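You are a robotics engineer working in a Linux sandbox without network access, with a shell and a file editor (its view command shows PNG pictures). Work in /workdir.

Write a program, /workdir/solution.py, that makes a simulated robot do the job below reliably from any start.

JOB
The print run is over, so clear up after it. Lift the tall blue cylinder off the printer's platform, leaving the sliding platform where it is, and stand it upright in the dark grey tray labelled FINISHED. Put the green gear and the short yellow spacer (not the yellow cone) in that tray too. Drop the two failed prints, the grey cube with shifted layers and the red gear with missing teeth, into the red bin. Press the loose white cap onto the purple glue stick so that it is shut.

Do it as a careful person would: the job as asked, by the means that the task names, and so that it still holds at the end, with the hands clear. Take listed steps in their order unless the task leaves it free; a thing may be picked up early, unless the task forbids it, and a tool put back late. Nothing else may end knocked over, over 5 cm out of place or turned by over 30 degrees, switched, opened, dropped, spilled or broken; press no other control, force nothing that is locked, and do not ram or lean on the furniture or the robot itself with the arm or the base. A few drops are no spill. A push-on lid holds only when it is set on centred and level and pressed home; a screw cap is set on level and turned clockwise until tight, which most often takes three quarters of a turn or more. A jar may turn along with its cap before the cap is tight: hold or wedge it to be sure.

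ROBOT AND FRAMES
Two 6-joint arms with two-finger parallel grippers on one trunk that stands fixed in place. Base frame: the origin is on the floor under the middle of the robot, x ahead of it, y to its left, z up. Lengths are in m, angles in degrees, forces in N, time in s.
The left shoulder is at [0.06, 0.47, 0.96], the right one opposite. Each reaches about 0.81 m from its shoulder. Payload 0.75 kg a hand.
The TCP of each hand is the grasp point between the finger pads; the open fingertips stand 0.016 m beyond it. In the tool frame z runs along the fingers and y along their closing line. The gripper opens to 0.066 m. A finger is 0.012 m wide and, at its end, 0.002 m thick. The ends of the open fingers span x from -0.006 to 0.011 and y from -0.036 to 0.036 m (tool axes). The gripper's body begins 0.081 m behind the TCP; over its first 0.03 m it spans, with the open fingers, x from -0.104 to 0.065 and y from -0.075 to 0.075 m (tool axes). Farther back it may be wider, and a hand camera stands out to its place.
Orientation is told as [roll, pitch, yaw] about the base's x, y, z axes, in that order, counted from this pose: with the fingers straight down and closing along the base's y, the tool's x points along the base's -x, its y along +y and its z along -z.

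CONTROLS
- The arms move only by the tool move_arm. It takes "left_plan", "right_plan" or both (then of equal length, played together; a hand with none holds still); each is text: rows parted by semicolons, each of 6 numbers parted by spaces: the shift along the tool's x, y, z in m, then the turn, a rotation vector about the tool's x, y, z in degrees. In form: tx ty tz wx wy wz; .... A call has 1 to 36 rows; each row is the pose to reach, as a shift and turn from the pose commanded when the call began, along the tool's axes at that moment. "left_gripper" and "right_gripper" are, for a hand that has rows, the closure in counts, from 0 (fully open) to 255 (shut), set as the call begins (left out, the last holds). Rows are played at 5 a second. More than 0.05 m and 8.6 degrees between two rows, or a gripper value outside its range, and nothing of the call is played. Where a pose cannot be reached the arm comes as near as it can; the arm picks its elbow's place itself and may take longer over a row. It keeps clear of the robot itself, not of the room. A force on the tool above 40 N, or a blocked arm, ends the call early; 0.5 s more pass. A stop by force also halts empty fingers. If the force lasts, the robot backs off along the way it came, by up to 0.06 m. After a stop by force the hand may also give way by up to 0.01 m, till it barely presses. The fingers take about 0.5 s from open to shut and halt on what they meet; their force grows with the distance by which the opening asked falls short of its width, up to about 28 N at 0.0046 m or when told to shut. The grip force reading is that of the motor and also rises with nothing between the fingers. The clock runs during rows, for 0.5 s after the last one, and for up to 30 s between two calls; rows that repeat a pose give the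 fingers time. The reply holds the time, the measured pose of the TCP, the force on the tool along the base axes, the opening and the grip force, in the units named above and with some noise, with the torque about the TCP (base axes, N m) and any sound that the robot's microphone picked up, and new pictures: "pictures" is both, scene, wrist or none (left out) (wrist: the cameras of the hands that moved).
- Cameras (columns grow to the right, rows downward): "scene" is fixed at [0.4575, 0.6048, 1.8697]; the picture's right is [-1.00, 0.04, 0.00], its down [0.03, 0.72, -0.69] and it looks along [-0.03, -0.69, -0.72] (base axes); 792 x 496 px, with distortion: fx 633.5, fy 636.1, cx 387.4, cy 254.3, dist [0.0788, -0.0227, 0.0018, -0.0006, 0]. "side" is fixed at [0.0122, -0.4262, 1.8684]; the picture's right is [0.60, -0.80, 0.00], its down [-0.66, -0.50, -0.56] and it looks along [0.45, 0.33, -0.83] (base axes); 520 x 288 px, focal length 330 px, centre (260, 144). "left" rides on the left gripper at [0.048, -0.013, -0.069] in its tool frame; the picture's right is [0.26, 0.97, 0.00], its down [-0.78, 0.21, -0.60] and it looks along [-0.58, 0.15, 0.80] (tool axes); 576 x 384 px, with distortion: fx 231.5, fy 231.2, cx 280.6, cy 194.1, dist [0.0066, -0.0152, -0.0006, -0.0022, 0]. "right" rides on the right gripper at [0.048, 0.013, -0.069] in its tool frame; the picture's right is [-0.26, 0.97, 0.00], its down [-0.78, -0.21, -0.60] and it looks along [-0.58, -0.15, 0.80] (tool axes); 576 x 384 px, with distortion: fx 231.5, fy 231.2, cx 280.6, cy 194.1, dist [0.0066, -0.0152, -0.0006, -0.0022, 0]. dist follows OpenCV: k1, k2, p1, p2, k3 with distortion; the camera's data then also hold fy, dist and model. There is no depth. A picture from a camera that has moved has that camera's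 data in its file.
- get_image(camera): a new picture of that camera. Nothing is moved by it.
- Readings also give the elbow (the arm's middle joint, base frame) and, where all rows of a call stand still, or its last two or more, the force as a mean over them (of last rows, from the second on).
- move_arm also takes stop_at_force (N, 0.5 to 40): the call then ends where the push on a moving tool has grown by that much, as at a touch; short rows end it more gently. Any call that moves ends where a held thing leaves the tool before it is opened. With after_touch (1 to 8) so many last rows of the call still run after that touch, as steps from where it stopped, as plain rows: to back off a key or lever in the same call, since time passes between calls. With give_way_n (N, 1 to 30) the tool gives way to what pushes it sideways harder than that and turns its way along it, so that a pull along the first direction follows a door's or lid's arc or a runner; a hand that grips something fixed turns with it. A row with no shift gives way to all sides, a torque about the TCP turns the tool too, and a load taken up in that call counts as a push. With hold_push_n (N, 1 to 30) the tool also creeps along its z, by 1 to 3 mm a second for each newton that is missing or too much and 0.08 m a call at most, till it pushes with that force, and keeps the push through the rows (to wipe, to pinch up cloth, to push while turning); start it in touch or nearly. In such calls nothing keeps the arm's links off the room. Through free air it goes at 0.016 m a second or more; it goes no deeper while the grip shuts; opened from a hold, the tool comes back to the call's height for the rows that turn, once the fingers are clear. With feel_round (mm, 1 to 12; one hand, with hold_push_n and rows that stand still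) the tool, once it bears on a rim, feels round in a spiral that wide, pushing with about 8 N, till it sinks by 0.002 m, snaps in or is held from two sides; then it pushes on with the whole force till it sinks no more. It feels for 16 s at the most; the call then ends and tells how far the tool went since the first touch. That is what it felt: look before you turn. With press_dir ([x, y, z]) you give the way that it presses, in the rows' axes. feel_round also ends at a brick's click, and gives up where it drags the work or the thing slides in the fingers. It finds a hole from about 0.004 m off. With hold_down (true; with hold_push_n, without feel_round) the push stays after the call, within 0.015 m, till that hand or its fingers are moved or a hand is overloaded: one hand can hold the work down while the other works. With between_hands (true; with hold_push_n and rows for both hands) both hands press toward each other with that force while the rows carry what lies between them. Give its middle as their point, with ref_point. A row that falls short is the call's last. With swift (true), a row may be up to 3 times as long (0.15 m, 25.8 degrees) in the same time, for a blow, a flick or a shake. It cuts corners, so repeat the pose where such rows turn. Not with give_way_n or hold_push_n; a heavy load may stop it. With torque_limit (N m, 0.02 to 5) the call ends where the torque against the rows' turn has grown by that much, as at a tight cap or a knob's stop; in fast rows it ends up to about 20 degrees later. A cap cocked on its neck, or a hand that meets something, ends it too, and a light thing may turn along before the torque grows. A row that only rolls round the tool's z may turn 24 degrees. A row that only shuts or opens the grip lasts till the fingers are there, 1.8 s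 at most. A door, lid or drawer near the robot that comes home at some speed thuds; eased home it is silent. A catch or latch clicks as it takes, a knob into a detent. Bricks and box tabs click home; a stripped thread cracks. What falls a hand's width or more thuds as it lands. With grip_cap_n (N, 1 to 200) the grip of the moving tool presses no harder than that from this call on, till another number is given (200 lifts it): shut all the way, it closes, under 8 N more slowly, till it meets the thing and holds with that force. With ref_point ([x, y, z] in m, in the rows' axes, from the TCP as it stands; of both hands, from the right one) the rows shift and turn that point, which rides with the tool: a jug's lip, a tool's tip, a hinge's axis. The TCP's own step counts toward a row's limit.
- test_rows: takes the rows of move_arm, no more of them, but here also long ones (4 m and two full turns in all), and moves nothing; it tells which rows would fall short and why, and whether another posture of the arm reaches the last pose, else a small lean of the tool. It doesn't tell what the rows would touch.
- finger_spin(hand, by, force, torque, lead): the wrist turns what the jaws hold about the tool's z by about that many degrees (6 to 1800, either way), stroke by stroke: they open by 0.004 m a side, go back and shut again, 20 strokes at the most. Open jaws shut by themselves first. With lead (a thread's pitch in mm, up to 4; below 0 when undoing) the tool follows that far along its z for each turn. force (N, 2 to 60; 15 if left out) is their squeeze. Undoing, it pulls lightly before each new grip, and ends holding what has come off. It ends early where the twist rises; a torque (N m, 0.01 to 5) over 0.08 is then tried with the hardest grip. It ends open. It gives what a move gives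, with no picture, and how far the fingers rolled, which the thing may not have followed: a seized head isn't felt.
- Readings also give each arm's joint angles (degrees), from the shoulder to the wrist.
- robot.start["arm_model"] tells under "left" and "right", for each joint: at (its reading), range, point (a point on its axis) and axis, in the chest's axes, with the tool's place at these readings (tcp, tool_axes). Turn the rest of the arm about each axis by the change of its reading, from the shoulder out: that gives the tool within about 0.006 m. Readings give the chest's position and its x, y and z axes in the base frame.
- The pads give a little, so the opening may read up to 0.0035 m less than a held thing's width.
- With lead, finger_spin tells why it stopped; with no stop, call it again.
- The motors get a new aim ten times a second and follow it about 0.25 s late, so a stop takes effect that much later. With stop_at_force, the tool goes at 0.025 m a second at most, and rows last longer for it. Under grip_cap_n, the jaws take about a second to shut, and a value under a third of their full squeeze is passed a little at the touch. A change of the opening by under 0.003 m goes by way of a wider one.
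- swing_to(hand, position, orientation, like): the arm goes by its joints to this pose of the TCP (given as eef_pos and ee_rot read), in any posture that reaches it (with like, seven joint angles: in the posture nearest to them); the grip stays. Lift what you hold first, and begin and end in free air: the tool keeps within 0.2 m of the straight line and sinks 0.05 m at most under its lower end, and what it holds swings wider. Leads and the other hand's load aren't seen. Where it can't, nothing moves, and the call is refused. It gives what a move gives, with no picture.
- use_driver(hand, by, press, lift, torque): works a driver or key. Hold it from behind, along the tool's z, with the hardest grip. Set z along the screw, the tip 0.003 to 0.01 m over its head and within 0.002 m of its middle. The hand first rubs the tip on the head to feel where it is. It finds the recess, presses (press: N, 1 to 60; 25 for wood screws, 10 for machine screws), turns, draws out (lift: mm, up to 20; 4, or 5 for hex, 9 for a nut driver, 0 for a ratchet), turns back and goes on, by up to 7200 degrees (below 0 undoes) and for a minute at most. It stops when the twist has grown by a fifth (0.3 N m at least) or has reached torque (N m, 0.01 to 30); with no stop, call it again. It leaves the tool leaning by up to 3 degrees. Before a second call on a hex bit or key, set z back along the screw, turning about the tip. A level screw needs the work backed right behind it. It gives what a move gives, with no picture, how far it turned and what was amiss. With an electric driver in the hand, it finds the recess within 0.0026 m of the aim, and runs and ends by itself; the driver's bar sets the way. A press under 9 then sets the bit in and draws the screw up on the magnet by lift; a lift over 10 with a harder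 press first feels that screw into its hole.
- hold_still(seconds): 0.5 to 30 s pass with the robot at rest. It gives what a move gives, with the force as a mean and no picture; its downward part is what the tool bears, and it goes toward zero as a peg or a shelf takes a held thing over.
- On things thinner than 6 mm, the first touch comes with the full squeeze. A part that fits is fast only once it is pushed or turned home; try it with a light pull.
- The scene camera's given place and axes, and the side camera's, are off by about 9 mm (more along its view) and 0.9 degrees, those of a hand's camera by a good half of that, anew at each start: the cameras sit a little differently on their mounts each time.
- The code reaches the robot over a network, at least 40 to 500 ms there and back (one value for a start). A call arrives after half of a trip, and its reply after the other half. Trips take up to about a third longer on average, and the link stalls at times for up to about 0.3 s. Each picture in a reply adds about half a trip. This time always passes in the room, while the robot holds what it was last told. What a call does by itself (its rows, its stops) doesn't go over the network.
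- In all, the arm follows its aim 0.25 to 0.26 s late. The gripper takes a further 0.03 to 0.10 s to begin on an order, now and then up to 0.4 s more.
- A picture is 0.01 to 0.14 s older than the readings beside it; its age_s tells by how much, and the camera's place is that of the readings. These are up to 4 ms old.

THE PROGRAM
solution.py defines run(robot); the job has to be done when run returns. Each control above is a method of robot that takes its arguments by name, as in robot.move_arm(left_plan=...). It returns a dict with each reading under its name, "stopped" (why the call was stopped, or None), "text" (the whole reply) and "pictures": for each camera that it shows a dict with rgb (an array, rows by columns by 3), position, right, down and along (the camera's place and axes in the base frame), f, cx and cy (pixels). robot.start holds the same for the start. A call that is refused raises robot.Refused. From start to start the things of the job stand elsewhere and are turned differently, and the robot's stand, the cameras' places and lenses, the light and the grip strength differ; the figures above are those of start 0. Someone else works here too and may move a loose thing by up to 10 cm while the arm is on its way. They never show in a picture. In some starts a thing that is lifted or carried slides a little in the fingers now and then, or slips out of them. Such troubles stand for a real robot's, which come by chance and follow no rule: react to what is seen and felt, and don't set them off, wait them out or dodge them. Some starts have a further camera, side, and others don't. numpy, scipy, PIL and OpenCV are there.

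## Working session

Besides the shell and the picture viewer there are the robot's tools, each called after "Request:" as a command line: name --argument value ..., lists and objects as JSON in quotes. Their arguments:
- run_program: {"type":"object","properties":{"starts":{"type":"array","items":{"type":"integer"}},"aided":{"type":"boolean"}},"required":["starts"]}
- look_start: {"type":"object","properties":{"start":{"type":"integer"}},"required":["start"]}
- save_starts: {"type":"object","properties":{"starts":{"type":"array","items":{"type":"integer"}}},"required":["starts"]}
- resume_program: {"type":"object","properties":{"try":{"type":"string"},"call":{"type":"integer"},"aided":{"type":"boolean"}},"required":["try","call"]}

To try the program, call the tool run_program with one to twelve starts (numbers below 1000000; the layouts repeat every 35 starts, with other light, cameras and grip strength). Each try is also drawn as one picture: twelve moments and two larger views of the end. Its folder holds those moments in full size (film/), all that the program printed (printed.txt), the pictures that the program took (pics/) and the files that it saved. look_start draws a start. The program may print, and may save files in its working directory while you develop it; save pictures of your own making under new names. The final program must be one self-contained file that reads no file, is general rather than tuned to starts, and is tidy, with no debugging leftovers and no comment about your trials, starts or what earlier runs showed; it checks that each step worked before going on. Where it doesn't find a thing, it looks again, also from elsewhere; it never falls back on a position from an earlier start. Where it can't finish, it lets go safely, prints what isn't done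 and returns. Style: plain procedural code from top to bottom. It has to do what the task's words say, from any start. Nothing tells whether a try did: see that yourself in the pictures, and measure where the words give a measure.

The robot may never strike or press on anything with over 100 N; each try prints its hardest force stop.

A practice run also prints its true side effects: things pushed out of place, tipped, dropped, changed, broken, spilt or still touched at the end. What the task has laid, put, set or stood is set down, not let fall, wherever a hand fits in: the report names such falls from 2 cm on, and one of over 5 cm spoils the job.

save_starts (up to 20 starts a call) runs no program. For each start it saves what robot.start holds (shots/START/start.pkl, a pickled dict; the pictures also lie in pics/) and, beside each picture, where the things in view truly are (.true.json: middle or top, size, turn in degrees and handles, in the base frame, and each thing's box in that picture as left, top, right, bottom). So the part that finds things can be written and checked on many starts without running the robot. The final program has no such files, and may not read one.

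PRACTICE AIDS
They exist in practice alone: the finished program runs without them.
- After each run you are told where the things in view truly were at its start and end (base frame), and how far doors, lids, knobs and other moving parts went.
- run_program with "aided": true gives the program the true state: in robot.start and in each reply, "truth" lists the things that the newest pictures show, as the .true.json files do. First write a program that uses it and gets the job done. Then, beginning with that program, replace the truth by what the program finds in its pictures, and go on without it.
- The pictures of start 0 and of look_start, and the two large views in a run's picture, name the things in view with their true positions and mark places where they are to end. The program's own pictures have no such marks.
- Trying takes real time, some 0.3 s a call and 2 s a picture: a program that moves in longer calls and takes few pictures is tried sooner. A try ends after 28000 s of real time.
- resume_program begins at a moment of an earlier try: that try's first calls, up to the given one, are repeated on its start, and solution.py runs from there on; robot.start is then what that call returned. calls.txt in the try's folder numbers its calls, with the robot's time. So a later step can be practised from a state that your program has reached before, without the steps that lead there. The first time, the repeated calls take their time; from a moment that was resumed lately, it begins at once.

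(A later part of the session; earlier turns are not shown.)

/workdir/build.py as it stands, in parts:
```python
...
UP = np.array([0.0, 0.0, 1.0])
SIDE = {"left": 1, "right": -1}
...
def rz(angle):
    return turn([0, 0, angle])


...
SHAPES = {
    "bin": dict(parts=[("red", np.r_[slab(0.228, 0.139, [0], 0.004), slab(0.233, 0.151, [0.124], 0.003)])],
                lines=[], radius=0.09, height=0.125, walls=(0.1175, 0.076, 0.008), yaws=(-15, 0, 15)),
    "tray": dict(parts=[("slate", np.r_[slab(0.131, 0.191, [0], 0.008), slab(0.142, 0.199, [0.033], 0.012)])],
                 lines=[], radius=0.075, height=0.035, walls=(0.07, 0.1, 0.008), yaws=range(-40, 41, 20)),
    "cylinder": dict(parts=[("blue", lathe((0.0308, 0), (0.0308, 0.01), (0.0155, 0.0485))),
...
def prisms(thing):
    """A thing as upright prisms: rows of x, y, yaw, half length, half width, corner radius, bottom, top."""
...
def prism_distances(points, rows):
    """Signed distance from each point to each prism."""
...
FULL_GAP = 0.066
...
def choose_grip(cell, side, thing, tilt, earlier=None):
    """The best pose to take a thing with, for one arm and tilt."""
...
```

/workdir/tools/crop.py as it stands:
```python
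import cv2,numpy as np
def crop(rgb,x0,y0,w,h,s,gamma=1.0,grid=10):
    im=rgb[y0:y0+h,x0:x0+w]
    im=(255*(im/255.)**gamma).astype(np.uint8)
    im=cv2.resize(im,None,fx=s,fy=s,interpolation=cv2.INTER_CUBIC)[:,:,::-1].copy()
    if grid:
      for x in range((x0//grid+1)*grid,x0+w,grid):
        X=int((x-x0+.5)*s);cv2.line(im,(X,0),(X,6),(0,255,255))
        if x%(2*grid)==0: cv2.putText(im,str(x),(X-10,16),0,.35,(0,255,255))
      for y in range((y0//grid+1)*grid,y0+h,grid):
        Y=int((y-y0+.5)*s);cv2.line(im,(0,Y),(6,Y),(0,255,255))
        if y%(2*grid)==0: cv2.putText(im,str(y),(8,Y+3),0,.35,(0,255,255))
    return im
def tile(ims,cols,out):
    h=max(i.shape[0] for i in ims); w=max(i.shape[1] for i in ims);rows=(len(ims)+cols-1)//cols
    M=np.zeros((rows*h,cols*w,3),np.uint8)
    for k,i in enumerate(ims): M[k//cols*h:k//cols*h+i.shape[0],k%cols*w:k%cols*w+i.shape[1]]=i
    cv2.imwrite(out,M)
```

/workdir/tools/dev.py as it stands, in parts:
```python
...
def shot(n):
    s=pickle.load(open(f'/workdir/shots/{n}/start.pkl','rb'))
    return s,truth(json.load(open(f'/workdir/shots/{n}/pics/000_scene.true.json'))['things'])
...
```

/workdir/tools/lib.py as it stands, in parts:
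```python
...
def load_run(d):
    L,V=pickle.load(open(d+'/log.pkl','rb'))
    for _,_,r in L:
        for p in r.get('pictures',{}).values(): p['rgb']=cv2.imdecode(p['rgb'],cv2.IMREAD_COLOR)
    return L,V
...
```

View /workdir/view/a.png

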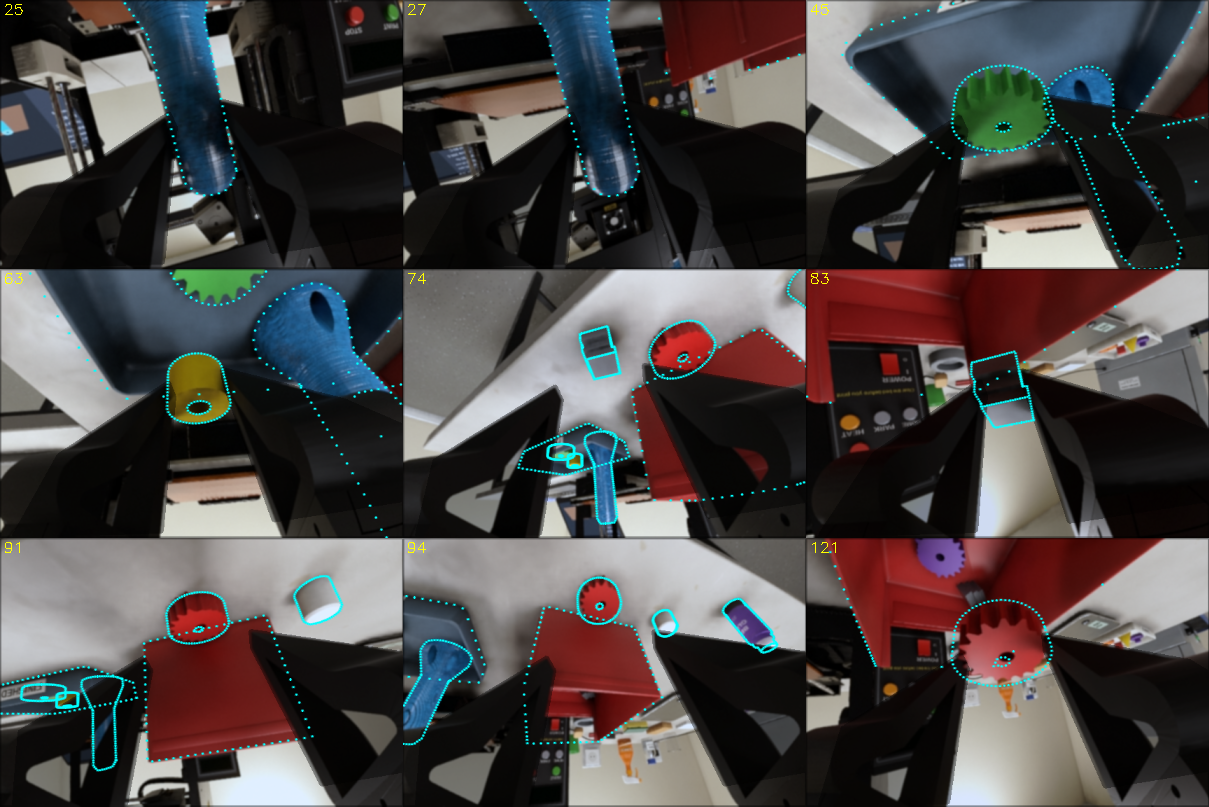

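View /workdir/start0/pics/000_scene.png

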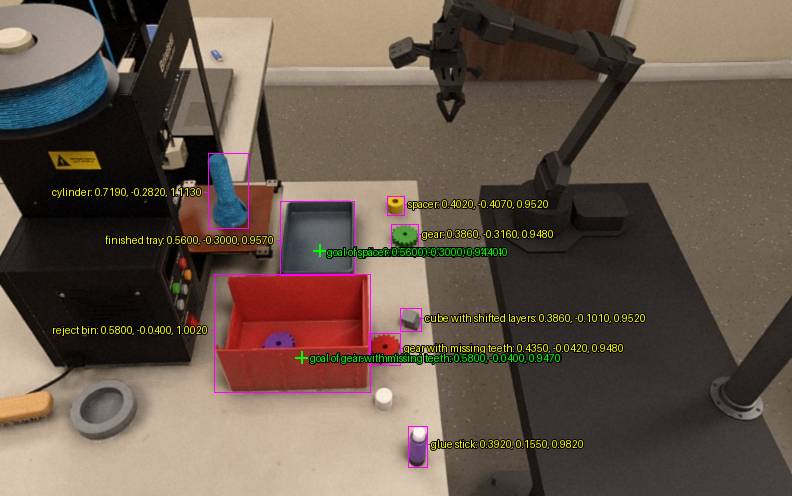

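```bash
cd /workdir && grep -v "joints allow a turn about the tool's z of: \[[-0-9., ]*\]$" runs/007_start0/printed.txt | sed -n '78,200p' | cut -c1-190; cat > /tmp/t1.py <<'E'
import sys;sys.path.insert(0,'/workdir/tools')
from lib import *
L,V=load_run('/workdir/runs/007_start0')
last={}
for i,(n,k,r) in enumerate(L):
    for t in r.get('truth') or []:
        if 'centre' in t and t['name'] in('gear with missing teeth','cube with shifted layers'):
            c=np.array(t['centre'])
            if t['name'] not in last or np.linalg.norm(c-last[t['name']])>.01: print(i+1,r['clock'],t['name'],c,np.round(r['right_eef_pos'],2))
            last[t['name']]=c
    if 'snap' in r['text']: print([ (k,v) for k,v in r.items() if k not in('pictures','truth','text','arm_model')][-8:], r['text'][-400:])
print(L[-1][2]['clock'], {t['name'] for _,_,r in L for t in r.get('truth') or []})
E
python3 /tmp/t1.py
```

```text
 64   slide True to [ 591.3 -338.1  976. ] miss [ 1.2 -0.6 -1.2] [-0. -0.  0.] F [2.7 0.9 6.7]
 65   slide True to [ 591.3 -338.1  961. ] miss [ 2.  -0.3  1. ] [ 0.1 -0.4 -0. ] F [6.1 1.7 9.6]
 66   gap 42.6 -> 42.7
 67   slide True to [ 593.3 -338.4 1002. ] miss [ 1.  -0.3 -0.5] [ 0.  -0.  -0.1] F [ 0.7 -0.1 -7.8]
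 68   slide True to [ 583.6 -340.7 1030.3] miss [-0.3 -0.2 -0.6] [ 0.1 -0.  -0.2] F [ 2.   0.5 -8.3]
 68  deliver spacer -> None
 68  == search spacer
 69   gap 66.0 -> 65.8
 70   travel right True to [ 567.1 -344.6 1103.7] tilt 10 miss [0.2 0.3 0.3] q [ 13.  32.  34.   3. 102.  -1.]
 71   see right want spacer OK [-4.5 -3.3  0.1] ['cyl', 'gre', 'spa', 'tra'] 
 71  search spacer -> True
 71  == deliver cube
 71   plan cube ('right', 20, 14)
 72   gap 55.0 -> 54.7
 73   travel right True to [ 364.4  -94.9 1022. ] tilt 20 miss [-0.6  0.9 -0.2] q [ 58.  22.  69. -16.  85.  81.]
 74    adopt right cylinder [ 553.5 -231.1  943.4] 0.63 [-41.2  21.   -0.1]
 74   see right want cube OK [-2.  -3.1  0.5] ['bin', 'cub', 'cyl', 'gre', 'spa', 'tra'] 
 75   slide True to [ 375.2 -100.4  987.2] miss [-1.2  0.1 -2.9] [0.  0.6 0.4] F [0.8 2.9 5.7]
 76   see right want cube OK [-2.4 -3.5  0.4] ['cub', 'cyl', 'red', 'spa', 'tra'] 
 77   slide True to [ 383.7 -104.5  960.8] miss [-0.1 -0.  -1.1] [-0.1 -0.1 -0. ] F [1.  2.6 6.5]
 78   gap 0.0 -> 25.0
 79   slide True to [ 384.  -104.1  979.1] miss [ 0.1 -0.2  0.6] [-0.1  0.2  0.1] F [ 0.2  1.2 -7.8]
 80   slide True to [ 377.7 -101.4 1012.9] miss [ 1.1 -0.9 -0.5] [ 0.  -0.1 -0.3] F [ 0.4 -0.5 -7.7]
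 81   see right want None   ['cub', 'cyl'] load [ 6.4  0.1 18.8] [-1.9 -4.5  0.9] lean 1.3
 82   travel right True to [ 576.2  -14.5 1098.2] tilt 50 miss [ 1.7  2.4 -0.9] q [41. 43. 29.  3. 56. -1.]
 83   see right want bin MISSING [-1.3 -5.4  0.4] [] load [ 6.4  0.1 18.8] [-1.2 -4.4 -1.1] lean 31.3
 84   slide True to [ 576.2  -14.5 1060.2] miss [ 0.5 -0.8  4.4] [ 0.1 -0.5  0.1] F [22.7 20.4  7.3]
 85   slide True to [ 576.2  -14.5 1045.2] miss [-0.2 -1.1  0.9] [ 0.1 -0.2 -0.1] F [24.2 19.7  5.2]
 86   gap 36.0 -> 35.8
 87   slide True to [ 576.   -15.7 1086. ] miss [-0.  -2.4 -1. ] [-0.4  0.1 -0.2] F [-21.4 -18.8 -10.4]
 88   slide True to [ 558.7  -30.9 1105.2] miss [-1.1  0.1  0.6] [ 0.1 -0.1  0.2] F [23.1 19.9  7.4]
 88  deliver cube -> None
 88  == deliver red gear
 88   plan red gear ('right', 40, 13)
 89   gap 66.0 -> 65.8
 90   travel right True to [ 391.2  -50.1 1010.9] tilt 40 miss [-1.9  0.4 -2. ] q [ 63.  21.  80. -35.  62.  72.]
 91   see right want red gear MISSING [ 0.7 -5.5 -0.1] ['bin', 'cap', 'tra'] 
 92   slide True to [ 391.2  -50.1 1010.9] miss [-0.9 -0.5 -2. ] [ 0.   0.1 -0.2] F [ 1.9  6.9 -2.5]
 92  deliver red gear -> None
 92  == search red gear
 93   travel right True to [ 392.9  -75.7 1088.9] tilt 20 miss [-0.6  0.8  2.4] q [52. 19. 60. -3. 80. 18.]
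 94    adopt right cylinder [ 580.  -249.4  952.7] 0.69 [-5.3 -2.8  0.8]
 94   see right want red gear MISSING [ 0.7 -5.5 -0.1] ['bin', 'cap', 'cyl', 'sti'] 
 95   travel right True to [ 420.5 -121.2 1154.7] tilt 20 miss [-0.2 -0.4  1.2] q [ 39.  24.  39.  16. 100. -36.]
 96   see right want red gear OK [-0.1 -5.4  0.1] ['bin', 'cap', 'red', 'sti'] 
 96  search red gear -> True
 96  == deliver red gear
 96   plan red gear ('right', 40, 13)
 97   travel right True to [ 390.3  -50.  1011. ] tilt 40 miss [1.2 0.5 3.8] q [ 63.  21.  78. -36.  63.  72.]
 98   see right want red gear MISSING [53.9 75.6  0.1] ['bin', 'cap', 'tra'] 
 99   slide True to [ 390.3  -50.  1011. ] miss [-0.2 -0.9 -3.2] [-0.1  0.1  0.1] F [ 8.1 16.6  1.1]
 99  deliver red gear -> None
 99  == search red gear
100   travel right True to [ 392.   -75.6 1089. ] tilt 20 miss [ 0.3  0.6 -3. ] q [52. 19. 62. -3. 79. 18.]
101   see right want red gear MISSING [53.9 75.6  0.1] ['bin', 'cap', 'cyl', 'sti'] 
102   travel right True to [ 419.8 -121.1 1154.8] tilt 20 miss [-0.9 -1.3  3.9] q [ 39.  23.  39.  16. 100. -36.]
103   see right want red gear MISSING [53.9 75.6  0.1] ['bin', 'cap', 'sti'] 
104   travel right True to [ 290. -470. 1170.] tilt 8 miss [-0.5 -1.5 -0.2] q [ -1. -26.  94.   3. 103.  -1.]
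105   !! None | taken
106   !! None | taken
107   travel right True to [ 355.2 -153.  1144.9] tilt 10 miss [-2.7 -2.2  1.8] q [46. 10. 61.  3. 98. -1.]
108    adopt right red gear [ 378.7 -126.7  938.1] 0.57 [-2.8 -4.1 -0. ]
108   see right want red gear OK [-2.9 -4.2 -0. ] ['bin', 'cap', 'cyl', 'gre', 'red', 'spa', 'tra'] 
109   travel right True to [ 378.1 -127.2 1098. ] tilt 0 miss [-0.8  0.9 -1.4] q [ 47.  25.  48.   3. 106.  -1.]
110   see right want red gear OK [-2.9 -4.1 -0. ] ['bin', 'cap', 'cyl', 'gre', 'red'] 
110  search red gear -> True
110  == deliver red gear
110   plan red gear ('right', 20, 14)
111   travel right True to [ 363.  -143.4 1022. ] tilt 20 miss [0.3 0.2 0.1] q [47.  3. 95.  3. 60. -1.]
112   see right want red gear OK [-2.1 -4.7 -0.2] ['bin', 'cap', 'red'] 
113   slide True to [ 372.5 -134.6  987. ] miss [-0.  -0.2 -0.5] [-0.2  0.   0.2] F [-1.6 -0.9  5.8]
114   see right want red gear OK [-1.7 -4.8 -0.5] ['bin', 'cap', 'red'] 
115   slide True to [ 379.4 -127.7  960.5] miss [0.6 0.5 1.1] [0.1 0.  0. ] F [0.7 1.4 6.9]
116   gap 0.0 -> 50.4
117   slide True to [ 381.  -126.5  981.2] miss [0.4 0.3 0.1] [-0.1  0.1  0.1] F [ 0.5  1.4 -8.4]
118   slide True to [ 376.2 -131.6 1014.9] miss [ 0.7 -1.1 -0.3] [-0.2 -0.1 -0.2] F [ 2.2  0.6 -8.2]
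119   see right want None   ['bin'] load [ 9.5  0.  19.6] [-2.  -6.7 -0.4] lean 0.3
120   travel right True to [ 544.5  -47.2 1120.7] tilt 40 miss [ 0.4  2.3 -1.3] q [41. 41. 23.  3. 74. -1.]
121   see right want bin MISSING [-1.6 -5.5  0.4] [] load [ 9.5  0.  19.6] [-3.9 -9.4  4.3] lean 19.7
122   slide True to [ 544.5  -47.2 1082.7] miss [-0.4  0.5 -1.3] [-0.   0.1  0.1] F [24.5 21.   9.3]
123   slide True to [ 544.5  -47.2 1067.7] miss [ 0.7 -0.6 -1. ] [-0.3 -0.  -0.1] F [23.1 19.8  8. ]
124   gap 63.0 -> 62.4
125   slide True to [ 545.3  -47.8 1106.7] miss [-0.2 -1.6 -0.1] [ 0.1  0.1 -0.2] F [-21.1 -17.2 -13.6]
126   slide True to [ 530.7  -60.3 1129.7] miss [ 0.9 -1.9 -1.2] [-0.5  0.3 -0.2] F [22.2 19.4 11.2]
126  deliver red gear -> None
126  plan cap ('left', 28, 12)
127  travel right True to [ 290. -470. 1170.] tilt 8 miss [-0.9  1.4  0.8] q [ -0. -26.  94.   3. 103.  -1.]
128  gap 55.6 -> 56.0
129  travel left True to [ 411.1   73.8 1020.9] tilt 28 miss [-0.   1.2 -4.3] q [-52.  17.  81.  14.  57. -23.]
130  see left want cap OK [-2.5 -3.4  0.1] ['bin', 'cap'] 
131  slide True to [425.5  64.2 988.3] miss [-0.3  0.3 -2. ] [ 0.2  0.3 -0.1] F [-10.7  14.9  -3.1]
132  see left want cap OK [-2.5 -3.6  0.1] ['bin', 'cap'] 
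133  slide True to [436.6  57.  963.6] miss [-0.5 -0.5 -0.8] [ 0.3  0.3 -0.1] F [-12.1  14.   -1.4]
134  gap 0.0 -> 26.4
135  slide True to [437.   56.4 983.1] miss [-0.4 -0.7 -1.3] [-0.2  0.1 -0.2] F [-1.4  1.7 -9.4]
136  slide True to [ 429.1   61.4 1015.8] miss [-0.5  0.4 -0.3] [-0.1 -0.   0.1] F [-0.6  1.2 -9.4]
137  see left want None   ['cap'] load [ 9.2 -0.2 19.8] [-2.8 -3.8  0.6] lean 1.1
138  travel left True to [ 389.5  153.2 1073.9] tilt 27 miss [1.2 1.  0.5] q [-44.   2.  90.   4.  62.  -1.]
139  see left want stick OK [-2.  -2.5  0.6] ['cap', 'sti'] load [ 9.1 -0.2 20. ] [-0.9 -3.6  0.2] lean 1.2
141  slide True to [ 389.6  153.1 1059.1] miss [ 0.5 -0.2  0.3] [-0.2 -0.  -0.1] F [ 1.6 -2.   7. ]
142  see left want stick OK [-2.1 -2.3  0.6] ['bin', 'cap', 'sti'] load [ 9.  -0.1 20. ] [-0.8 -3.6 -0.5] lean 1.0
   rel [ 0.5 -0.4 96.3] [-1.   1.  97.5]
144  slide True to [ 389.7  153.2 1052.1] miss [ 0.4  0.6 -0.3] [ 0.1 -0.   0.4] F [ 2.1 -2.9  8.5]
145  see left want stick OK [-2.1 -2.4  0.7] ['bin', 'cap', 'sti'] load [ 9.  -0.1 20.1] [-1.7 -3.7  0.2] lean 0.3
   rel [ 0.5  0.8 89. ] [ 0.   2.  89.5]
146  slide True to [ 389.6  153.1 1051.1] miss [ 0.3 -0.3 -0.2] [-0.1  0.2  0.3] F [ 10.6 -10.6   4.8]
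147  see left want stick OK [-2.2 -2.5  0.7] ['bin', 'cap', 'sti'] load [ 9.  -0.1 20. ] [-1.1 -3.6 -0. ] lean 0.1
   rel [ 0.1 -0.1 88.8] [-1.   1.  89.5]
148  slide True to [ 389.7  153.  1045.1] miss [-0.4 -0.1  1.9] [-0.2 -0.  -0.1] F [ 10.7 -10.3   5.3]
149  see left want None   ['bin', 'cap', 'sti'] load [ 9.  -0.1 20. ] [-1.9 -2.4  0.1] lean 1.1
   rel [-0.4 -0.1 84.9] [-1.   0.  85.5]
150  slide True to [ 389.7  153.  1039.1] miss [ 2.1 -0.9  6.9] [-0.7 -1.  -0.1] F [ 5.6 -4.1 12.9]
151  see left want None   ['bin', 'cap', 'sti'] load [ 8.6 -0.  19.9] [-1.9 -2.5  0. ] lean 2.6
   rel [ 1.9 -0.3 77.9] [ 1.   0.  78.5]
152  slide True to [ 389.7  153.  1033.1] miss [-0.9 -0.7  0. ] [ 0.1 -0.1 -0.1] F [ 2.2 -0.9  7.1]
153  see left want None   ['bin', 'cap', 'sti'] load [ 8.6 -0.  20. ] [-1.  -3.  -0.4] lean 3.0
   rel [-0.  -0.7 70.5] [-1.   0.  70.5]
154  slide True to [ 389.7  153.  1029.1] miss [-0.2 -1.   1.7] [-0.1 -0.2  0.1] F [ 3.9 -4.1 11.1]
155  see left want None   ['bin', 'cap', 'sti'] load [ 8.6 -0.  20. ] [-1.2 -2.7 -0.3] lean 2.6
   rel [ 0.7 -1.3 68.6] [ 0.  -1.  69.5]
156   !! None | left joints allow a turn about the tool's z of: [170.0, -170.0] / heard: snap
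156  slide True to [ 389.7  153.  1024.1] miss [ 1.9 -2.1  5.4] [-0.7 -0.8  0.1] F [ 7.5 -7.5 17. ]
157  see left want None   ['bin', 'cap', 'sti'] load [ 8.9 -0.  19.7] [-0.5 -2.7 -1.4] lean 1.5
1 0.0 cube with shifted layers [ 0.386 -0.101  0.952] [ 0.3  -0.47  1.16]
1 0.0 gear with missing teeth [ 0.435 -0.042  0.948] [ 0.3  -0.47  1.16]
5 7.5 cube with shifted layers [ 0.546 -0.016  0.956] [ 0.3  -0.47  1.16]
6 8.5 cube with shifted layers [ 0.386 -0.101  0.952] [ 0.3  -0.47  1.16]
6 8.5 cube with shifted layers [ 0.546 -0.016  0.956] [ 0.3  -0.47  1.16]
7 11.7 cube with shifted layers [ 0.386 -0.101  0.952] [ 0.3  -0.47  1.16]
11 18.0 cube with shifted layers [ 0.546 -0.016  0.956] [ 0.29 -0.27  1.17]
11 18.0 gear with missing teeth [ 0.62  -0.049  0.952] [ 0.29 -0.27  1.17]
12 19.1 cube with shifted layers [ 0.386 -0.101  0.952] [ 0.29 -0.27  1.17]
12 19.1 gear with missing teeth [ 0.435 -0.042  0.948] [ 0.29 -0.27  1.17]
12 19.1 cube with shifted layers [ 0.546 -0.016  0.956] [ 0.29 -0.27  1.17]
12 19.1 gear with missing teeth [ 0.62  -0.049  0.952] [ 0.29 -0.27  1.17]
13 21.9 cube with shifted layers [ 0.386 -0.101  0.952] [ 0.29 -0.09  1.17]
13 21.9 gear with missing teeth [ 0.435 -0.042  0.948] [ 0.29 -0.09  1.17]
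13 21.9 cube with shifted layers [ 0.546 -0.016  0.956] [ 0.29 -0.09  1.17]
13 21.9 gear with missing teeth [ 0.62  -0.049  0.952] [ 0.29 -0.09  1.17]
14 23.0 cube with shifted layers [ 0.386 -0.101  0.952] [ 0.29 -0.09  1.17]
14 23.0 gear with missing teeth [ 0.435 -0.042  0.948] [ 0.29 -0.09  1.17]
14 23.0 cube with shifted layers [ 0.546 -0.016  0.956] [ 0.29 -0.09  1.17]
14 23.0 gear with missing teeth [ 0.62  -0.049  0.952] [ 0.29 -0.09  1.17]
15 25.3 cube with shifted layers [ 0.386 -0.101  0.952] [ 0.29 -0.09  1.17]
15 25.3 gear with missing teeth [ 0.435 -0.042  0.948] [ 0.29 -0.09  1.17]
15 25.3 cube with shifted layers [ 0.546 -0.016  0.956] [ 0.29 -0.09  1.17]
15 25.3 gear with missing teeth [ 0.62  -0.049  0.952] [ 0.29 -0.09  1.17]
16 29.4 cube with shifted layers [ 0.386 -0.101  0.952] [ 0.66 -0.3   1.19]
16 29.4 gear with missing teeth [ 0.435 -0.042  0.948] [ 0.66 -0.3   1.19]
26 46.2 gear with missing teeth [ 0.62  -0.049  0.952] [ 0.58 -0.26  1.1 ]
27 47.3 gear with missing teeth [ 0.435 -0.042  0.948] [ 0.58 -0.26  1.1 ]
27 47.3 gear with missing teeth [ 0.62  -0.049  0.952] [ 0.58 -0.26  1.1 ]
28 49.2 gear with missing teeth [ 0.435 -0.042  0.948] [ 0.58 -0.26  1.07]
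28 49.2 gear with missing teeth [ 0.62  -0.049  0.952] [ 0.58 -0.26  1.07]
28 49.2 cube with shifted layers [ 0.546 -0.016  0.956] [ 0.58 -0.26  1.07]
29 50.7 cube with shifted layers [ 0.386 -0.101  0.952] [ 0.58 -0.26  1.06]
29 50.7 gear with missing teeth [ 0.435 -0.042  0.948] [ 0.58 -0.26  1.06]
29 50.7 gear with missing teeth [ 0.62  -0.049  0.952] [ 0.58 -0.26  1.06]
29 50.7 cube with shifted layers [ 0.546 -0.016  0.956] [ 0.58 -0.26  1.06]
30 52.4 cube with shifted layers [ 0.386 -0.101  0.952] [ 0.58 -0.26  1.05]
30 52.4 gear with missing teeth [ 0.435 -0.042  0.948] [ 0.58 -0.26  1.05]
30 52.4 gear with missing teeth [ 0.62  -0.049  0.952] [ 0.58 -0.26  1.05]
30 52.4 cube with shifted layers [ 0.546 -0.016  0.956] [ 0.58 -0.26  1.05]
31 54.5 cube with shifted layers [ 0.386 -0.101  0.952] [ 0.54 -0.28  1.09]
31 54.5 gear with missing teeth [ 0.435 -0.042  0.948] [ 0.54 -0.28  1.09]
31 54.5 gear with missing teeth [ 0.62  -0.049  0.952] [ 0.54 -0.28  1.09]
31 54.5 cube with shifted layers [ 0.546 -0.016  0.956] [ 0.54 -0.28  1.09]
32 56.1 cube with shifted layers [ 0.386 -0.101  0.952] [ 0.54 -0.28  1.09]
32 56.1 gear with missing teeth [ 0.435 -0.042  0.948] [ 0.54 -0.28  1.09]
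32 56.1 gear with missing teeth [ 0.62  -0.049  0.952] [ 0.54 -0.28  1.09]
32 56.1 cube with shifted layers [ 0.546 -0.016  0.956] [ 0.54 -0.28  1.09]
33 59.8 cube with shifted layers [ 0.386 -0.101  0.952] [ 0.51 -0.28  1.15]
33 59.8 gear with missing teeth [ 0.435 -0.042  0.948] [ 0.51 -0.28  1.15]
33 59.8 gear with missing teeth [ 0.62  -0.049  0.952] [ 0.51 -0.28  1.15]
33 59.8 cube with shifted layers [ 0.546 -0.016  0.956] [ 0.51 -0.28  1.15]
34 60.9 cube with shifted layers [ 0.386 -0.101  0.952] [ 0.51 -0.28  1.15]
34 60.9 gear with missing teeth [ 0.435 -0.042  0.948] [ 0.51 -0.28  1.15]
34 60.9 gear with missing teeth [ 0.62  -0.049  0.952] [ 0.51 -0.28  1.15]
34 60.9 cube with shifted layers [ 0.546 -0.016  0.956] [ 0.51 -0.28  1.15]
35 64.3 cube with shifted layers [ 0.386 -0.101  0.952] [ 0.37 -0.32  1.02]
35 64.3 gear with missing teeth [ 0.435 -0.042  0.948] [ 0.37 -0.32  1.02]
35 64.3 cube with shifted layers [ 0.546 -0.016  0.956] [ 0.37 -0.32  1.02]
35 64.3 gear with missing teeth [ 0.62  -0.049  0.952] [ 0.37 -0.32  1.02]
36 65.4 cube with shifted layers [ 0.386 -0.101  0.952] [ 0.36 -0.32  1.02]
36 65.4 gear with missing teeth [ 0.435 -0.042  0.948] [ 0.36 -0.32  1.02]
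36 65.4 cube with shifted layers [ 0.546 -0.016  0.956] [ 0.36 -0.32  1.02]
36 65.4 gear with missing teeth [ 0.62  -0.049  0.952] [ 0.36 -0.32  1.02]
37 67.7 cube with shifted layers [ 0.386 -0.101  0.952] [ 0.37 -0.32  0.99]
37 67.7 gear with missing teeth [ 0.435 -0.042  0.948] [ 0.37 -0.32  0.99]
37 67.7 cube with shifted layers [ 0.546 -0.016  0.956] [ 0.37 -0.32  0.99]
37 67.7 gear with missing teeth [ 0.62  -0.049  0.952] [ 0.37 -0.32  0.99]
38 68.7 cube with shifted layers [ 0.386 -0.101  0.952] [ 0.37 -0.32  0.99]
38 68.7 gear with missing teeth [ 0.435 -0.042  0.948] [ 0.37 -0.32  0.99]
38 68.7 cube with shifted layers [ 0.546 -0.016  0.956] [ 0.37 -0.32  0.99]
38 68.7 gear with missing teeth [ 0.62  -0.049  0.952] [ 0.37 -0.32  0.99]
39 70.5 cube with shifted layers [ 0.386 -0.101  0.952] [ 0.38 -0.31  0.96]
39 70.5 gear with missing teeth [ 0.435 -0.042  0.948] [ 0.38 -0.31  0.96]
39 70.5 cube with shifted layers [ 0.546 -0.016  0.956] [ 0.38 -0.31  0.96]
39 70.5 gear with missing teeth [ 0.62  -0.049  0.952] [ 0.38 -0.31  0.96]
< truncated lines 200-503 >
...ssing teeth [ 0.62  -0.051  0.952] [ 0.54 -0.04  1.09]
123 239.2 cube with shifted layers [0.664 0.001 0.958] [ 0.55 -0.05  1.07]
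123 239.2 gear with missing teeth [ 0.552 -0.037  1.05 ] [ 0.55 -0.05  1.07]
123 239.2 cube with shifted layers [ 0.541 -0.017  0.956] [ 0.55 -0.05  1.07]
123 239.2 gear with missing teeth [ 0.62  -0.051  0.952] [ 0.55 -0.05  1.07]
124 240.6 cube with shifted layers [0.664 0.001 0.958] [ 0.55 -0.05  1.07]
124 240.6 gear with missing teeth [ 0.552 -0.073  0.952] [ 0.55 -0.05  1.07]
124 240.6 cube with shifted layers [ 0.529 -0.011  0.956] [ 0.55 -0.05  1.07]
124 240.6 gear with missing teeth [ 0.62  -0.051  0.952] [ 0.55 -0.05  1.07]
125 242.3 cube with shifted layers [0.664 0.001 0.958] [ 0.54 -0.05  1.11]
125 242.3 gear with missing teeth [ 0.552 -0.073  0.952] [ 0.54 -0.05  1.11]
125 242.3 cube with shifted layers [ 0.529 -0.011  0.956] [ 0.54 -0.05  1.11]
125 242.3 gear with missing teeth [ 0.62  -0.051  0.952] [ 0.54 -0.05  1.11]
126 244.0 cube with shifted layers [0.664 0.001 0.958] [ 0.53 -0.06  1.14]
126 244.0 gear with missing teeth [ 0.552 -0.073  0.952] [ 0.53 -0.06  1.14]
126 244.0 cube with shifted layers [ 0.529 -0.011  0.956] [ 0.53 -0.06  1.14]
126 244.0 gear with missing teeth [ 0.62  -0.051  0.952] [ 0.53 -0.06  1.14]
127 248.5 cube with shifted layers [0.664 0.001 0.958] [ 0.29 -0.46  1.17]
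127 248.5 gear with missing teeth [ 0.552 -0.073  0.952] [ 0.29 -0.46  1.17]
129 254.4 cube with shifted layers [ 0.529 -0.011  0.956] [ 0.29 -0.46  1.17]
129 254.4 gear with missing teeth [ 0.62  -0.051  0.952] [ 0.29 -0.46  1.17]
130 255.5 cube with shifted layers [0.664 0.001 0.958] [ 0.29 -0.46  1.17]
130 255.5 gear with missing teeth [ 0.552 -0.073  0.952] [ 0.29 -0.46  1.17]
130 255.5 cube with shifted layers [ 0.529 -0.011  0.956] [ 0.29 -0.46  1.17]
130 255.5 gear with missing teeth [ 0.62  -0.051  0.952] [ 0.29 -0.46  1.17]
131 257.4 cube with shifted layers [0.664 0.001 0.958] [ 0.29 -0.46  1.17]
131 257.4 gear with missing teeth [ 0.552 -0.073  0.952] [ 0.29 -0.46  1.17]
131 257.4 cube with shifted layers [ 0.529 -0.011  0.956] [ 0.29 -0.46  1.17]
131 257.4 gear with missing teeth [ 0.62  -0.051  0.952] [ 0.29 -0.46  1.17]
132 258.5 cube with shifted layers [0.664 0.001 0.958] [ 0.29 -0.46  1.17]
132 258.5 gear with missing teeth [ 0.552 -0.073  0.952] [ 0.29 -0.46  1.17]
132 258.5 cube with shifted layers [ 0.529 -0.011  0.956] [ 0.29 -0.46  1.17]
132 258.5 gear with missing teeth [ 0.62  -0.051  0.952] [ 0.29 -0.46  1.17]
133 260.2 cube with shifted layers [0.664 0.001 0.958] [ 0.29 -0.46  1.17]
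133 260.2 gear with missing teeth [ 0.552 -0.073  0.952] [ 0.29 -0.46  1.17]
133 260.2 cube with shifted layers [ 0.529 -0.011  0.956] [ 0.29 -0.46  1.17]
133 260.2 gear with missing teeth [ 0.62  -0.051  0.952] [ 0.29 -0.46  1.17]
134 261.8 cube with shifted layers [0.664 0.001 0.958] [ 0.29 -0.46  1.17]
134 261.8 gear with missing teeth [ 0.552 -0.073  0.952] [ 0.29 -0.46  1.17]
134 261.8 cube with shifted layers [ 0.529 -0.011  0.956] [ 0.29 -0.46  1.17]
134 261.8 gear with missing teeth [ 0.62  -0.051  0.952] [ 0.29 -0.46  1.17]
135 263.5 cube with shifted layers [0.664 0.001 0.958] [ 0.29 -0.46  1.17]
135 263.5 gear with missing teeth [ 0.552 -0.073  0.952] [ 0.29 -0.46  1.17]
135 263.5 cube with shifted layers [ 0.529 -0.011  0.956] [ 0.29 -0.46  1.17]
135 263.5 gear with missing teeth [ 0.62  -0.051  0.952] [ 0.29 -0.46  1.17]
136 265.2 cube with shifted layers [0.664 0.001 0.958] [ 0.29 -0.46  1.17]
136 265.2 gear with missing teeth [ 0.552 -0.073  0.952] [ 0.29 -0.46  1.17]
136 265.2 cube with shifted layers [ 0.529 -0.011  0.956] [ 0.29 -0.46  1.17]
136 265.2 gear with missing teeth [ 0.62  -0.051  0.952] [ 0.29 -0.46  1.17]
137 266.2 cube with shifted layers [0.664 0.001 0.958] [ 0.29 -0.46  1.17]
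137 266.2 gear with missing teeth [ 0.552 -0.073  0.952] [ 0.29 -0.46  1.17]
137 266.2 cube with shifted layers [ 0.529 -0.011  0.956] [ 0.29 -0.46  1.17]
137 266.2 gear with missing teeth [ 0.62  -0.051  0.952] [ 0.29 -0.46  1.17]
138 271.8 cube with shifted layers [0.664 0.001 0.958] [ 0.29 -0.46  1.17]
138 271.8 gear with missing teeth [ 0.552 -0.073  0.952] [ 0.29 -0.46  1.17]
138 271.8 cube with shifted layers [ 0.529 -0.011  0.956] [ 0.29 -0.46  1.17]
138 271.8 gear with missing teeth [ 0.62  -0.051  0.952] [ 0.29 -0.46  1.17]
139 272.8 cube with shifted layers [0.664 0.001 0.958] [ 0.29 -0.46  1.17]
139 272.8 gear with missing teeth [ 0.552 -0.073  0.952] [ 0.29 -0.46  1.17]
139 272.8 cube with shifted layers [ 0.529 -0.011  0.956] [ 0.29 -0.46  1.17]
139 272.8 gear with missing teeth [ 0.62  -0.051  0.952] [ 0.29 -0.46  1.17]
140 274.8 cube with shifted layers [0.664 0.001 0.958] [ 0.29 -0.46  1.17]
140 274.8 gear with missing teeth [ 0.552 -0.073  0.952] [ 0.29 -0.46  1.17]
140 274.8 cube with shifted layers [ 0.529 -0.011  0.956] [ 0.29 -0.46  1.17]
140 274.8 gear with missing teeth [ 0.62  -0.051  0.952] [ 0.29 -0.46  1.17]
141 276.0 cube with shifted layers [0.664 0.001 0.958] [ 0.29 -0.46  1.17]
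141 276.0 gear with missing teeth [ 0.552 -0.073  0.952] [ 0.29 -0.46  1.17]
141 276.0 cube with shifted layers [ 0.529 -0.011  0.956] [ 0.29 -0.46  1.17]
141 276.0 gear with missing teeth [ 0.62  -0.051  0.952] [ 0.29 -0.46  1.17]
142 277.1 cube with shifted layers [0.664 0.001 0.958] [ 0.29 -0.46  1.17]
142 277.1 gear with missing teeth [ 0.552 -0.073  0.952] [ 0.29 -0.46  1.17]
142 277.1 cube with shifted layers [ 0.529 -0.011  0.956] [ 0.29 -0.46  1.17]
142 277.1 gear with missing teeth [ 0.62  -0.051  0.952] [ 0.29 -0.46  1.17]
143 278.6 cube with shifted layers [0.664 0.001 0.958] [ 0.29 -0.46  1.17]
143 278.6 gear with missing teeth [ 0.552 -0.073  0.952] [ 0.29 -0.46  1.17]
143 278.6 cube with shifted layers [ 0.529 -0.011  0.956] [ 0.29 -0.46  1.17]
143 278.6 gear with missing teeth [ 0.62  -0.051  0.952] [ 0.29 -0.46  1.17]
144 279.9 cube with shifted layers [0.664 0.001 0.958] [ 0.29 -0.46  1.17]
144 279.9 gear with missing teeth [ 0.552 -0.073  0.952] [ 0.29 -0.46  1.17]
144 279.9 cube with shifted layers [ 0.529 -0.011  0.956] [ 0.29 -0.46  1.17]
144 279.9 gear with missing teeth [ 0.62  -0.051  0.952] [ 0.29 -0.46  1.17]
145 280.9 cube with shifted layers [0.664 0.001 0.958] [ 0.29 -0.46  1.17]
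145 280.9 gear with missing teeth [ 0.552 -0.073  0.952] [ 0.29 -0.46  1.17]
145 280.9 cube with shifted layers [ 0.529 -0.011  0.956] [ 0.29 -0.46  1.17]
145 280.9 gear with missing teeth [ 0.62  -0.051  0.952] [ 0.29 -0.46  1.17]
146 282.5 cube with shifted layers [0.664 0.001 0.958] [ 0.29 -0.46  1.17]
146 282.5 gear with missing teeth [ 0.552 -0.073  0.952] [ 0.29 -0.46  1.17]
146 282.5 cube with shifted layers [ 0.529 -0.011  0.956] [ 0.29 -0.46  1.17]
146 282.5 gear with missing teeth [ 0.62  -0.051  0.952] [ 0.29 -0.46  1.17]
147 283.5 cube with shifted layers [0.664 0.001 0.958] [ 0.29 -0.46  1.17]
147 283.5 gear with missing teeth [ 0.552 -0.073  0.952] [ 0.29 -0.46  1.17]
147 283.5 cube with shifted layers [ 0.529 -0.011  0.956] [ 0.29 -0.46  1.17]
147 283.5 gear with missing teeth [ 0.62  -0.051  0.952] [ 0.29 -0.46  1.17]
148 285.0 cube with shifted layers [0.664 0.001 0.958] [ 0.29 -0.46  1.17]
148 285.0 gear with missing teeth [ 0.552 -0.073  0.952] [ 0.29 -0.46  1.17]
148 285.0 cube with shifted layers [ 0.529 -0.011  0.956] [ 0.29 -0.46  1.17]
148 285.0 gear with missing teeth [ 0.62  -0.051  0.952] [ 0.29 -0.46  1.17]
149 286.1 cube with shifted layers [0.664 0.001 0.958] [ 0.29 -0.46  1.17]
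149 286.1 gear with missing teeth [ 0.552 -0.073  0.952] [ 0.29 -0.46  1.17]
149 286.1 cube with shifted layers [ 0.529 -0.011  0.956] [ 0.29 -0.46  1.17]
149 286.1 gear with missing teeth [ 0.62  -0.051  0.952] [ 0.29 -0.46  1.17]
150 287.8 cube with shifted layers [0.664 0.001 0.958] [ 0.29 -0.46  1.17]
150 287.8 gear with missing teeth [ 0.552 -0.073  0.952] [ 0.29 -0.46  1.17]
150 287.8 cube with shifted layers [ 0.529 -0.011  0.956] [ 0.29 -0.46  1.17]
150 287.8 gear with missing teeth [ 0.62  -0.051  0.952] [ 0.29 -0.46  1.17]
151 288.9 cube with shifted layers [0.664 0.001 0.958] [ 0.29 -0.46  1.17]
151 288.9 gear with missing teeth [ 0.552 -0.073  0.952] [ 0.29 -0.46  1.17]
151 288.9 cube with shifted layers [ 0.529 -0.011  0.956] [ 0.29 -0.46  1.17]
151 288.9 gear with missing teeth [ 0.62  -0.051  0.952] [ 0.29 -0.46  1.17]
152 290.4 cube with shifted layers [0.664 0.001 0.958] [ 0.29 -0.46  1.17]
152 290.4 gear with missing teeth [ 0.552 -0.073  0.952] [ 0.29 -0.46  1.17]
152 290.4 cube with shifted layers [ 0.529 -0.011  0.956] [ 0.29 -0.46  1.17]
152 290.4 gear with missing teeth [ 0.62  -0.051  0.952] [ 0.29 -0.46  1.17]
153 291.4 cube with shifted layers [0.664 0.001 0.958] [ 0.29 -0.46  1.17]
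153 291.4 gear with missing teeth [ 0.552 -0.073  0.952] [ 0.29 -0.46  1.17]
153 291.4 cube with shifted layers [ 0.529 -0.011  0.956] [ 0.29 -0.46  1.17]
153 291.4 gear with missing teeth [ 0.62  -0.051  0.952] [ 0.29 -0.46  1.17]
154 293.0 cube with shifted layers [0.664 0.001 0.958] [ 0.29 -0.46  1.17]
154 293.0 gear with missing teeth [ 0.552 -0.073  0.952] [ 0.29 -0.46  1.17]
154 293.0 cube with shifted layers [ 0.529 -0.011  0.956] [ 0.29 -0.46  1.17]
154 293.0 gear with missing teeth [ 0.62  -0.051  0.952] [ 0.29 -0.46  1.17]
155 294.1 cube with shifted layers [0.664 0.001 0.958] [ 0.29 -0.46  1.17]
155 294.1 gear with missing teeth [ 0.552 -0.073  0.952] [ 0.29 -0.46  1.17]
155 294.1 cube with shifted layers [ 0.529 -0.011  0.956] [ 0.29 -0.46  1.17]
155 294.1 gear with missing teeth [ 0.62  -0.051  0.952] [ 0.29 -0.46  1.17]
156 295.6 cube with shifted layers [0.664 0.001 0.958] [ 0.29 -0.46  1.17]
156 295.6 gear with missing teeth [ 0.552 -0.073  0.952] [ 0.29 -0.46  1.17]
156 295.6 cube with shifted layers [ 0.529 -0.011  0.956] [ 0.29 -0.46  1.17]
156 295.6 gear with missing teeth [ 0.62  -0.051  0.952] [ 0.29 -0.46  1.17]
[('right_finger_gap', 0.0624), ('right_grasp_force', 0.1), ('right_joint angles', [-0.4, -26.8, 0.0, 94.3, 3.0, 103.0, -0.9]), ('right_elbow', [-0.0221, -0.469, 1.255]), ("left joints allow a turn about the tool's z of", [170.0, -170.0]), ('chest position', [-0.0003, -0.0, 0.96]), ('chest axes', [[1.0, 0.0, 0.0002], [0.0, 1.0, 0.0], [-0.0002, 0.0, 1.0]]), ('heard', 'snap')] t_force: [2.7, -0.3, 0.8]
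right_wrist_torque: [-0.03, -0.01, 0.06]
right_finger_gap: 0.0624
right_grasp_force: 0.1
right_joint angles: [-0.4, -26.8, 0.0, 94.3, 3.0, 103.0, -0.9]
right_elbow: [-0.0221, -0.469, 1.255]
left joints allow a turn about the tool's z of: [170.0, -170.0]
chest position: [-0.0003, -0.0, 0.96]
chest axes: [[1.0, 0.0, 0.0002], [0.0, 1.0, 0.0], [-0.0002, 0.0, 1.0]]
heard: snap
157 296.7 cube with shifted layers [0.664 0.001 0.958] [ 0.29 -0.46  1.17]
157 296.7 gear with missing teeth [ 0.552 -0.073  0.952] [ 0.29 -0.46  1.17]
157 296.7 cube with shifted layers [ 0.529 -0.011  0.956] [ 0.29 -0.46  1.17]
157 296.7 gear with missing teeth [ 0.62  -0.051  0.952] [ 0.29 -0.46  1.17]
158 298.2 cube with shifted layers [0.664 0.001 0.958] [ 0.29 -0.46  1.17]
158 298.2 gear with missing teeth [ 0.552 -0.073  0.952] [ 0.29 -0.46  1.17]
158 298.2 cube with shifted layers [ 0.529 -0.011  0.956] [ 0.29 -0.46  1.17]
158 298.2 gear with missing teeth [ 0.62  -0.051  0.952] [ 0.29 -0.46  1.17]
159 299.2 cube with shifted layers [0.664 0.001 0.958] [ 0.29 -0.46  1.17]
159 299.2 gear with missing teeth [ 0.552 -0.073  0.952] [ 0.29 -0.46  1.17]
159 299.2 cube with shifted layers [ 0.529 -0.011  0.956] [ 0.29 -0.46  1.17]
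159 299.2 gear with missing teeth [ 0.62  -0.051  0.952] [ 0.29 -0.46  1.17]
160 301.0 cube with shifted layers [0.664 0.001 0.958] [ 0.29 -0.46  1.17]
160 301.0 gear with missing teeth [ 0.552 -0.073  0.952] [ 0.29 -0.46  1.17]
160 301.0 cube with shifted layers [ 0.529 -0.011  0.956] [ 0.29 -0.46  1.17]
160 301.0 gear with missing teeth [ 0.62  -0.051  0.952] [ 0.29 -0.46  1.17]
161 302.0 cube with shifted layers [0.664 0.001 0.958] [ 0.29 -0.46  1.17]
161 302.0 gear with missing teeth [ 0.552 -0.073  0.952] [ 0.29 -0.46  1.17]
161 302.0 cube with shifted layers [ 0.529 -0.011  0.956] [ 0.29 -0.46  1.17]
161 302.0 gear with missing teeth [ 0.62  -0.051  0.952] [ 0.29 -0.46  1.17]
162 303.8 cube with shifted layers [0.664 0.001 0.958] [ 0.29 -0.46  1.17]
162 303.8 gear with missing teeth [ 0.552 -0.073  0.952] [ 0.29 -0.46  1.17]
162 303.8 cube with shifted layers [ 0.529 -0.011  0.956] [ 0.29 -0.46  1.17]
162 303.8 gear with missing teeth [ 0.62  -0.051  0.952] [ 0.29 -0.46  1.17]
163 305.0 cube with shifted layers [0.664 0.001 0.958] [ 0.29 -0.46  1.17]
163 305.0 gear with missing teeth [ 0.552 -0.073  0.952] [ 0.29 -0.46  1.17]
163 305.0 cube with shifted layers [ 0.529 -0.011  0.956] [ 0.29 -0.46  1.17]
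163 305.0 gear with missing teeth [ 0.62  -0.051  0.952] [ 0.29 -0.46  1.17]
164 306.7 cube with shifted layers [0.664 0.001 0.958] [ 0.29 -0.46  1.17]
164 306.7 gear with missing teeth [ 0.552 -0.073  0.952] [ 0.29 -0.46  1.17]
164 306.7 cube with shifted layers [ 0.529 -0.011  0.956] [ 0.29 -0.46  1.17]
164 306.7 gear with missing teeth [ 0.62  -0.051  0.952] [ 0.29 -0.46  1.17]
165 308.4 cube with shifted layers [0.664 0.001 0.958] [ 0.29 -0.46  1.17]
165 308.4 gear with missing teeth [ 0.552 -0.073  0.952] [ 0.29 -0.46  1.17]
165 308.4 cube with shifted layers [ 0.529 -0.011  0.956] [ 0.29 -0.46  1.17]
165 308.4 gear with missing teeth [ 0.62  -0.051  0.952] [ 0.29 -0.46  1.17]
166 310.2 cube with shifted layers [0.664 0.001 0.958] [ 0.29 -0.46  1.17]
166 310.2 gear with missing teeth [ 0.552 -0.073  0.952] [ 0.29 -0.46  1.17]
166 310.2 cube with shifted layers [ 0.529 -0.011  0.956] [ 0.29 -0.46  1.17]
166 310.2 gear with missing teeth [ 0.62  -0.051  0.952] [ 0.29 -0.46  1.17]
167 311.9 cube with shifted layers [0.664 0.001 0.958] [ 0.29 -0.46  1.17]
167 311.9 gear with missing teeth [ 0.552 -0.073  0.952] [ 0.29 -0.46  1.17]
167 311.9 cube with shifted layers [ 0.529 -0.011  0.956] [ 0.29 -0.46  1.17]
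167 311.9 gear with missing teeth [ 0.62  -0.051  0.952] [ 0.29 -0.46  1.17]
168 313.0 cube with shifted layers [0.664 0.001 0.958] [ 0.29 -0.46  1.17]
168 313.0 gear with missing teeth [ 0.552 -0.073  0.952] [ 0.29 -0.46  1.17]
168 313.0 cube with shifted layers [ 0.529 -0.011  0.956] [ 0.29 -0.46  1.17]
168 313.0 gear with missing teeth [ 0.62  -0.051  0.952] [ 0.29 -0.46  1.17]
169 317.0 cube with shifted layers [0.664 0.001 0.958] [ 0.29 -0.46  1.17]
169 317.0 gear with missing teeth [ 0.552 -0.073  0.952] [ 0.29 -0.46  1.17]
317.0 {'cone', 'printer print key', 'finished tray', 'filament feed lever', 'reject bin', 'spacer', 'gear with missing teeth', 'printer home key', 'filament printer', 'print head', 'printer power switch', 'printer heat key', 'upright cable chain', 'end of the filament strand', 'cube with shifted layers', 'print platform', 'glue stick cap', 'glue stick', 'printer gantry', 'cylinder', 'gear', 'bench scale', 'printer stop key', 'printer park key', 'bench scale tare button'}
```

```bash
cd /workdir && cat > /tmp/t2.py <<'E'
import sys;sys.path.insert(0,'/workdir/tools')
from lib import *
s,T=shot(7)
print({k:v.round(3).tolist() for k,v in T.items()})
cell=dict(things={k:dict(name=k,at=t[:3].copy(),turn=rz(t[3]),trust=1) for k,t in T.items()},left=dict(load=None),right=dict(load=None),printer=T['cylinder'][:2])
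for side in SIDE:
    print(side,[(t,round(choose_grip(cell,side,cell['things']['cube'],t)['room']*1000,1)) for t in (0,10,20,30,40,49)])
L,V=load_run('/workdir/runs/007_start0')
print([t for t in L[0][2]['truth'] if t['name'] in('spacer','print platform')])
E
python3 /tmp/t2.py; ls shots/7/pics
```

```text
{'cylinder': [0.619, -0.082, 1.044, 90.0], 'tray': [0.46, -0.1, 0.94, 0.0], 'cube': [0.422, 0.037, 0.94, -139.0], 'bin': [0.48, 0.16, 0.94, 0.0], 'red gear': [0.275, 0.205, 0.94, -150.0], 'green gear': [0.339, -0.102, 0.94, -49.0], 'spacer': [0.264, -0.273, 0.94, 79.0], 'stick': [0.428, 0.314, 0.94, -131.0], 'cap': [0.34, 0.26, 0.94, 90.0]}
left [(0, -inf), (10, np.float64(-15.7)), (20, np.float64(-19.3)), (30, np.float64(-7.4)), (40, np.float64(-3.1)), (49, np.float64(-3.8))]
right [(0, -inf), (10, -inf), (20, np.float64(-2.5)), (30, np.float64(-3.3)), (40, np.float64(-3.8)), (49, np.float64(-4.0))]
[{'name': 'spacer', 'centre': [0.402, -0.407, 0.952], 'size': [0.034, 0.032, 0.024], 'yaw': 166.0, 'tilt': 0, 'foot_top_z': [0.94, 0.964]}]
000_left.json
000_left.png
000_left.true.json
000_right.json
000_right.png
000_right.true.json
000_scene.json
000_scene.png
000_scene.true.json
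000_side.json
000_side.png
000_side.true.json
```

```bash
cd /workdir && cat > /tmp/t3.py <<'E'
import sys;sys.path.insert(0,'/workdir/tools')
import lib
from lib import *
s,T=shot(7)
cell=dict(things={k:dict(name=k,at=t[:3].copy(),turn=rz(t[3]),trust=1) for k,t in T.items()},left=dict(load=None),right=dict(load=None),printer=T['cylinder'][:2])
for sp in (.028,.018,.012):
    lib.opening=lambda name:min(FULL_GAP,SHAPES[name]['width']+sp)
    for side in SIDE:
        print(sp,side,[(t,round(float(choose_grip(cell,side,cell['things']['cube'],t)['room'])*1000,1)) for t in (0,10,20,30,40,49)])
# distances between start positions and walls, as a hint of the margins that the layouts keep
m=[]
for n in range(35):
    s,T=shot(n);th={k:dict(name=k,at=t[:3].copy(),turn=rz(t[3])) for k,t in T.items()}
    for k in ('cube','red gear','green gear','spacer','cap','stick'):
        rows=np.array([r for j,t in th.items() if j!=k for r in prisms(t)])
        m.append((float(prism_distances([th[k]['at']+UP*.005],rows).min()-SHAPES[k]['radius']),n,k))
print([(round(a*1000),b,c) for a,b,c in sorted(m)[:12]])
E
python3 /tmp/t3.py
```

```text
0.028 left [(0, -inf), (10, -15.7), (20, -19.3), (30, -7.4), (40, -3.1), (49, -3.8)]
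0.028 right [(0, -inf), (10, -inf), (20, -2.5), (30, -3.3), (40, -3.8), (49, -4.0)]
0.018 left [(0, -inf), (10, -15.7), (20, -19.3), (30, -7.4), (40, -1.5), (49, -2.8)]
0.018 right [(0, -inf), (10, -inf), (20, -3.1), (30, -1.4), (40, -0.9), (49, -2.2)]
0.012 left [(0, -inf), (10, -15.7), (20, -19.3), (30, -7.4), (40, -2.5), (49, -2.5)]
0.012 right [(0, -inf), (10, -inf), (20, -2.6), (30, -3.7), (40, -2.4), (49, -2.6)]
[(1, 0, 'red gear'), (13, 3, 'green gear'), (15, 30, 'cube'), (15, 34, 'stick'), (16, 5, 'green gear'), (18, 34, 'cap'), (19, 0, 'cap'), (19, 1, 'cap'), (19, 2, 'cap'), (19, 3, 'cap'), (19, 4, 'cap'), (19, 5, 'cap')]
```

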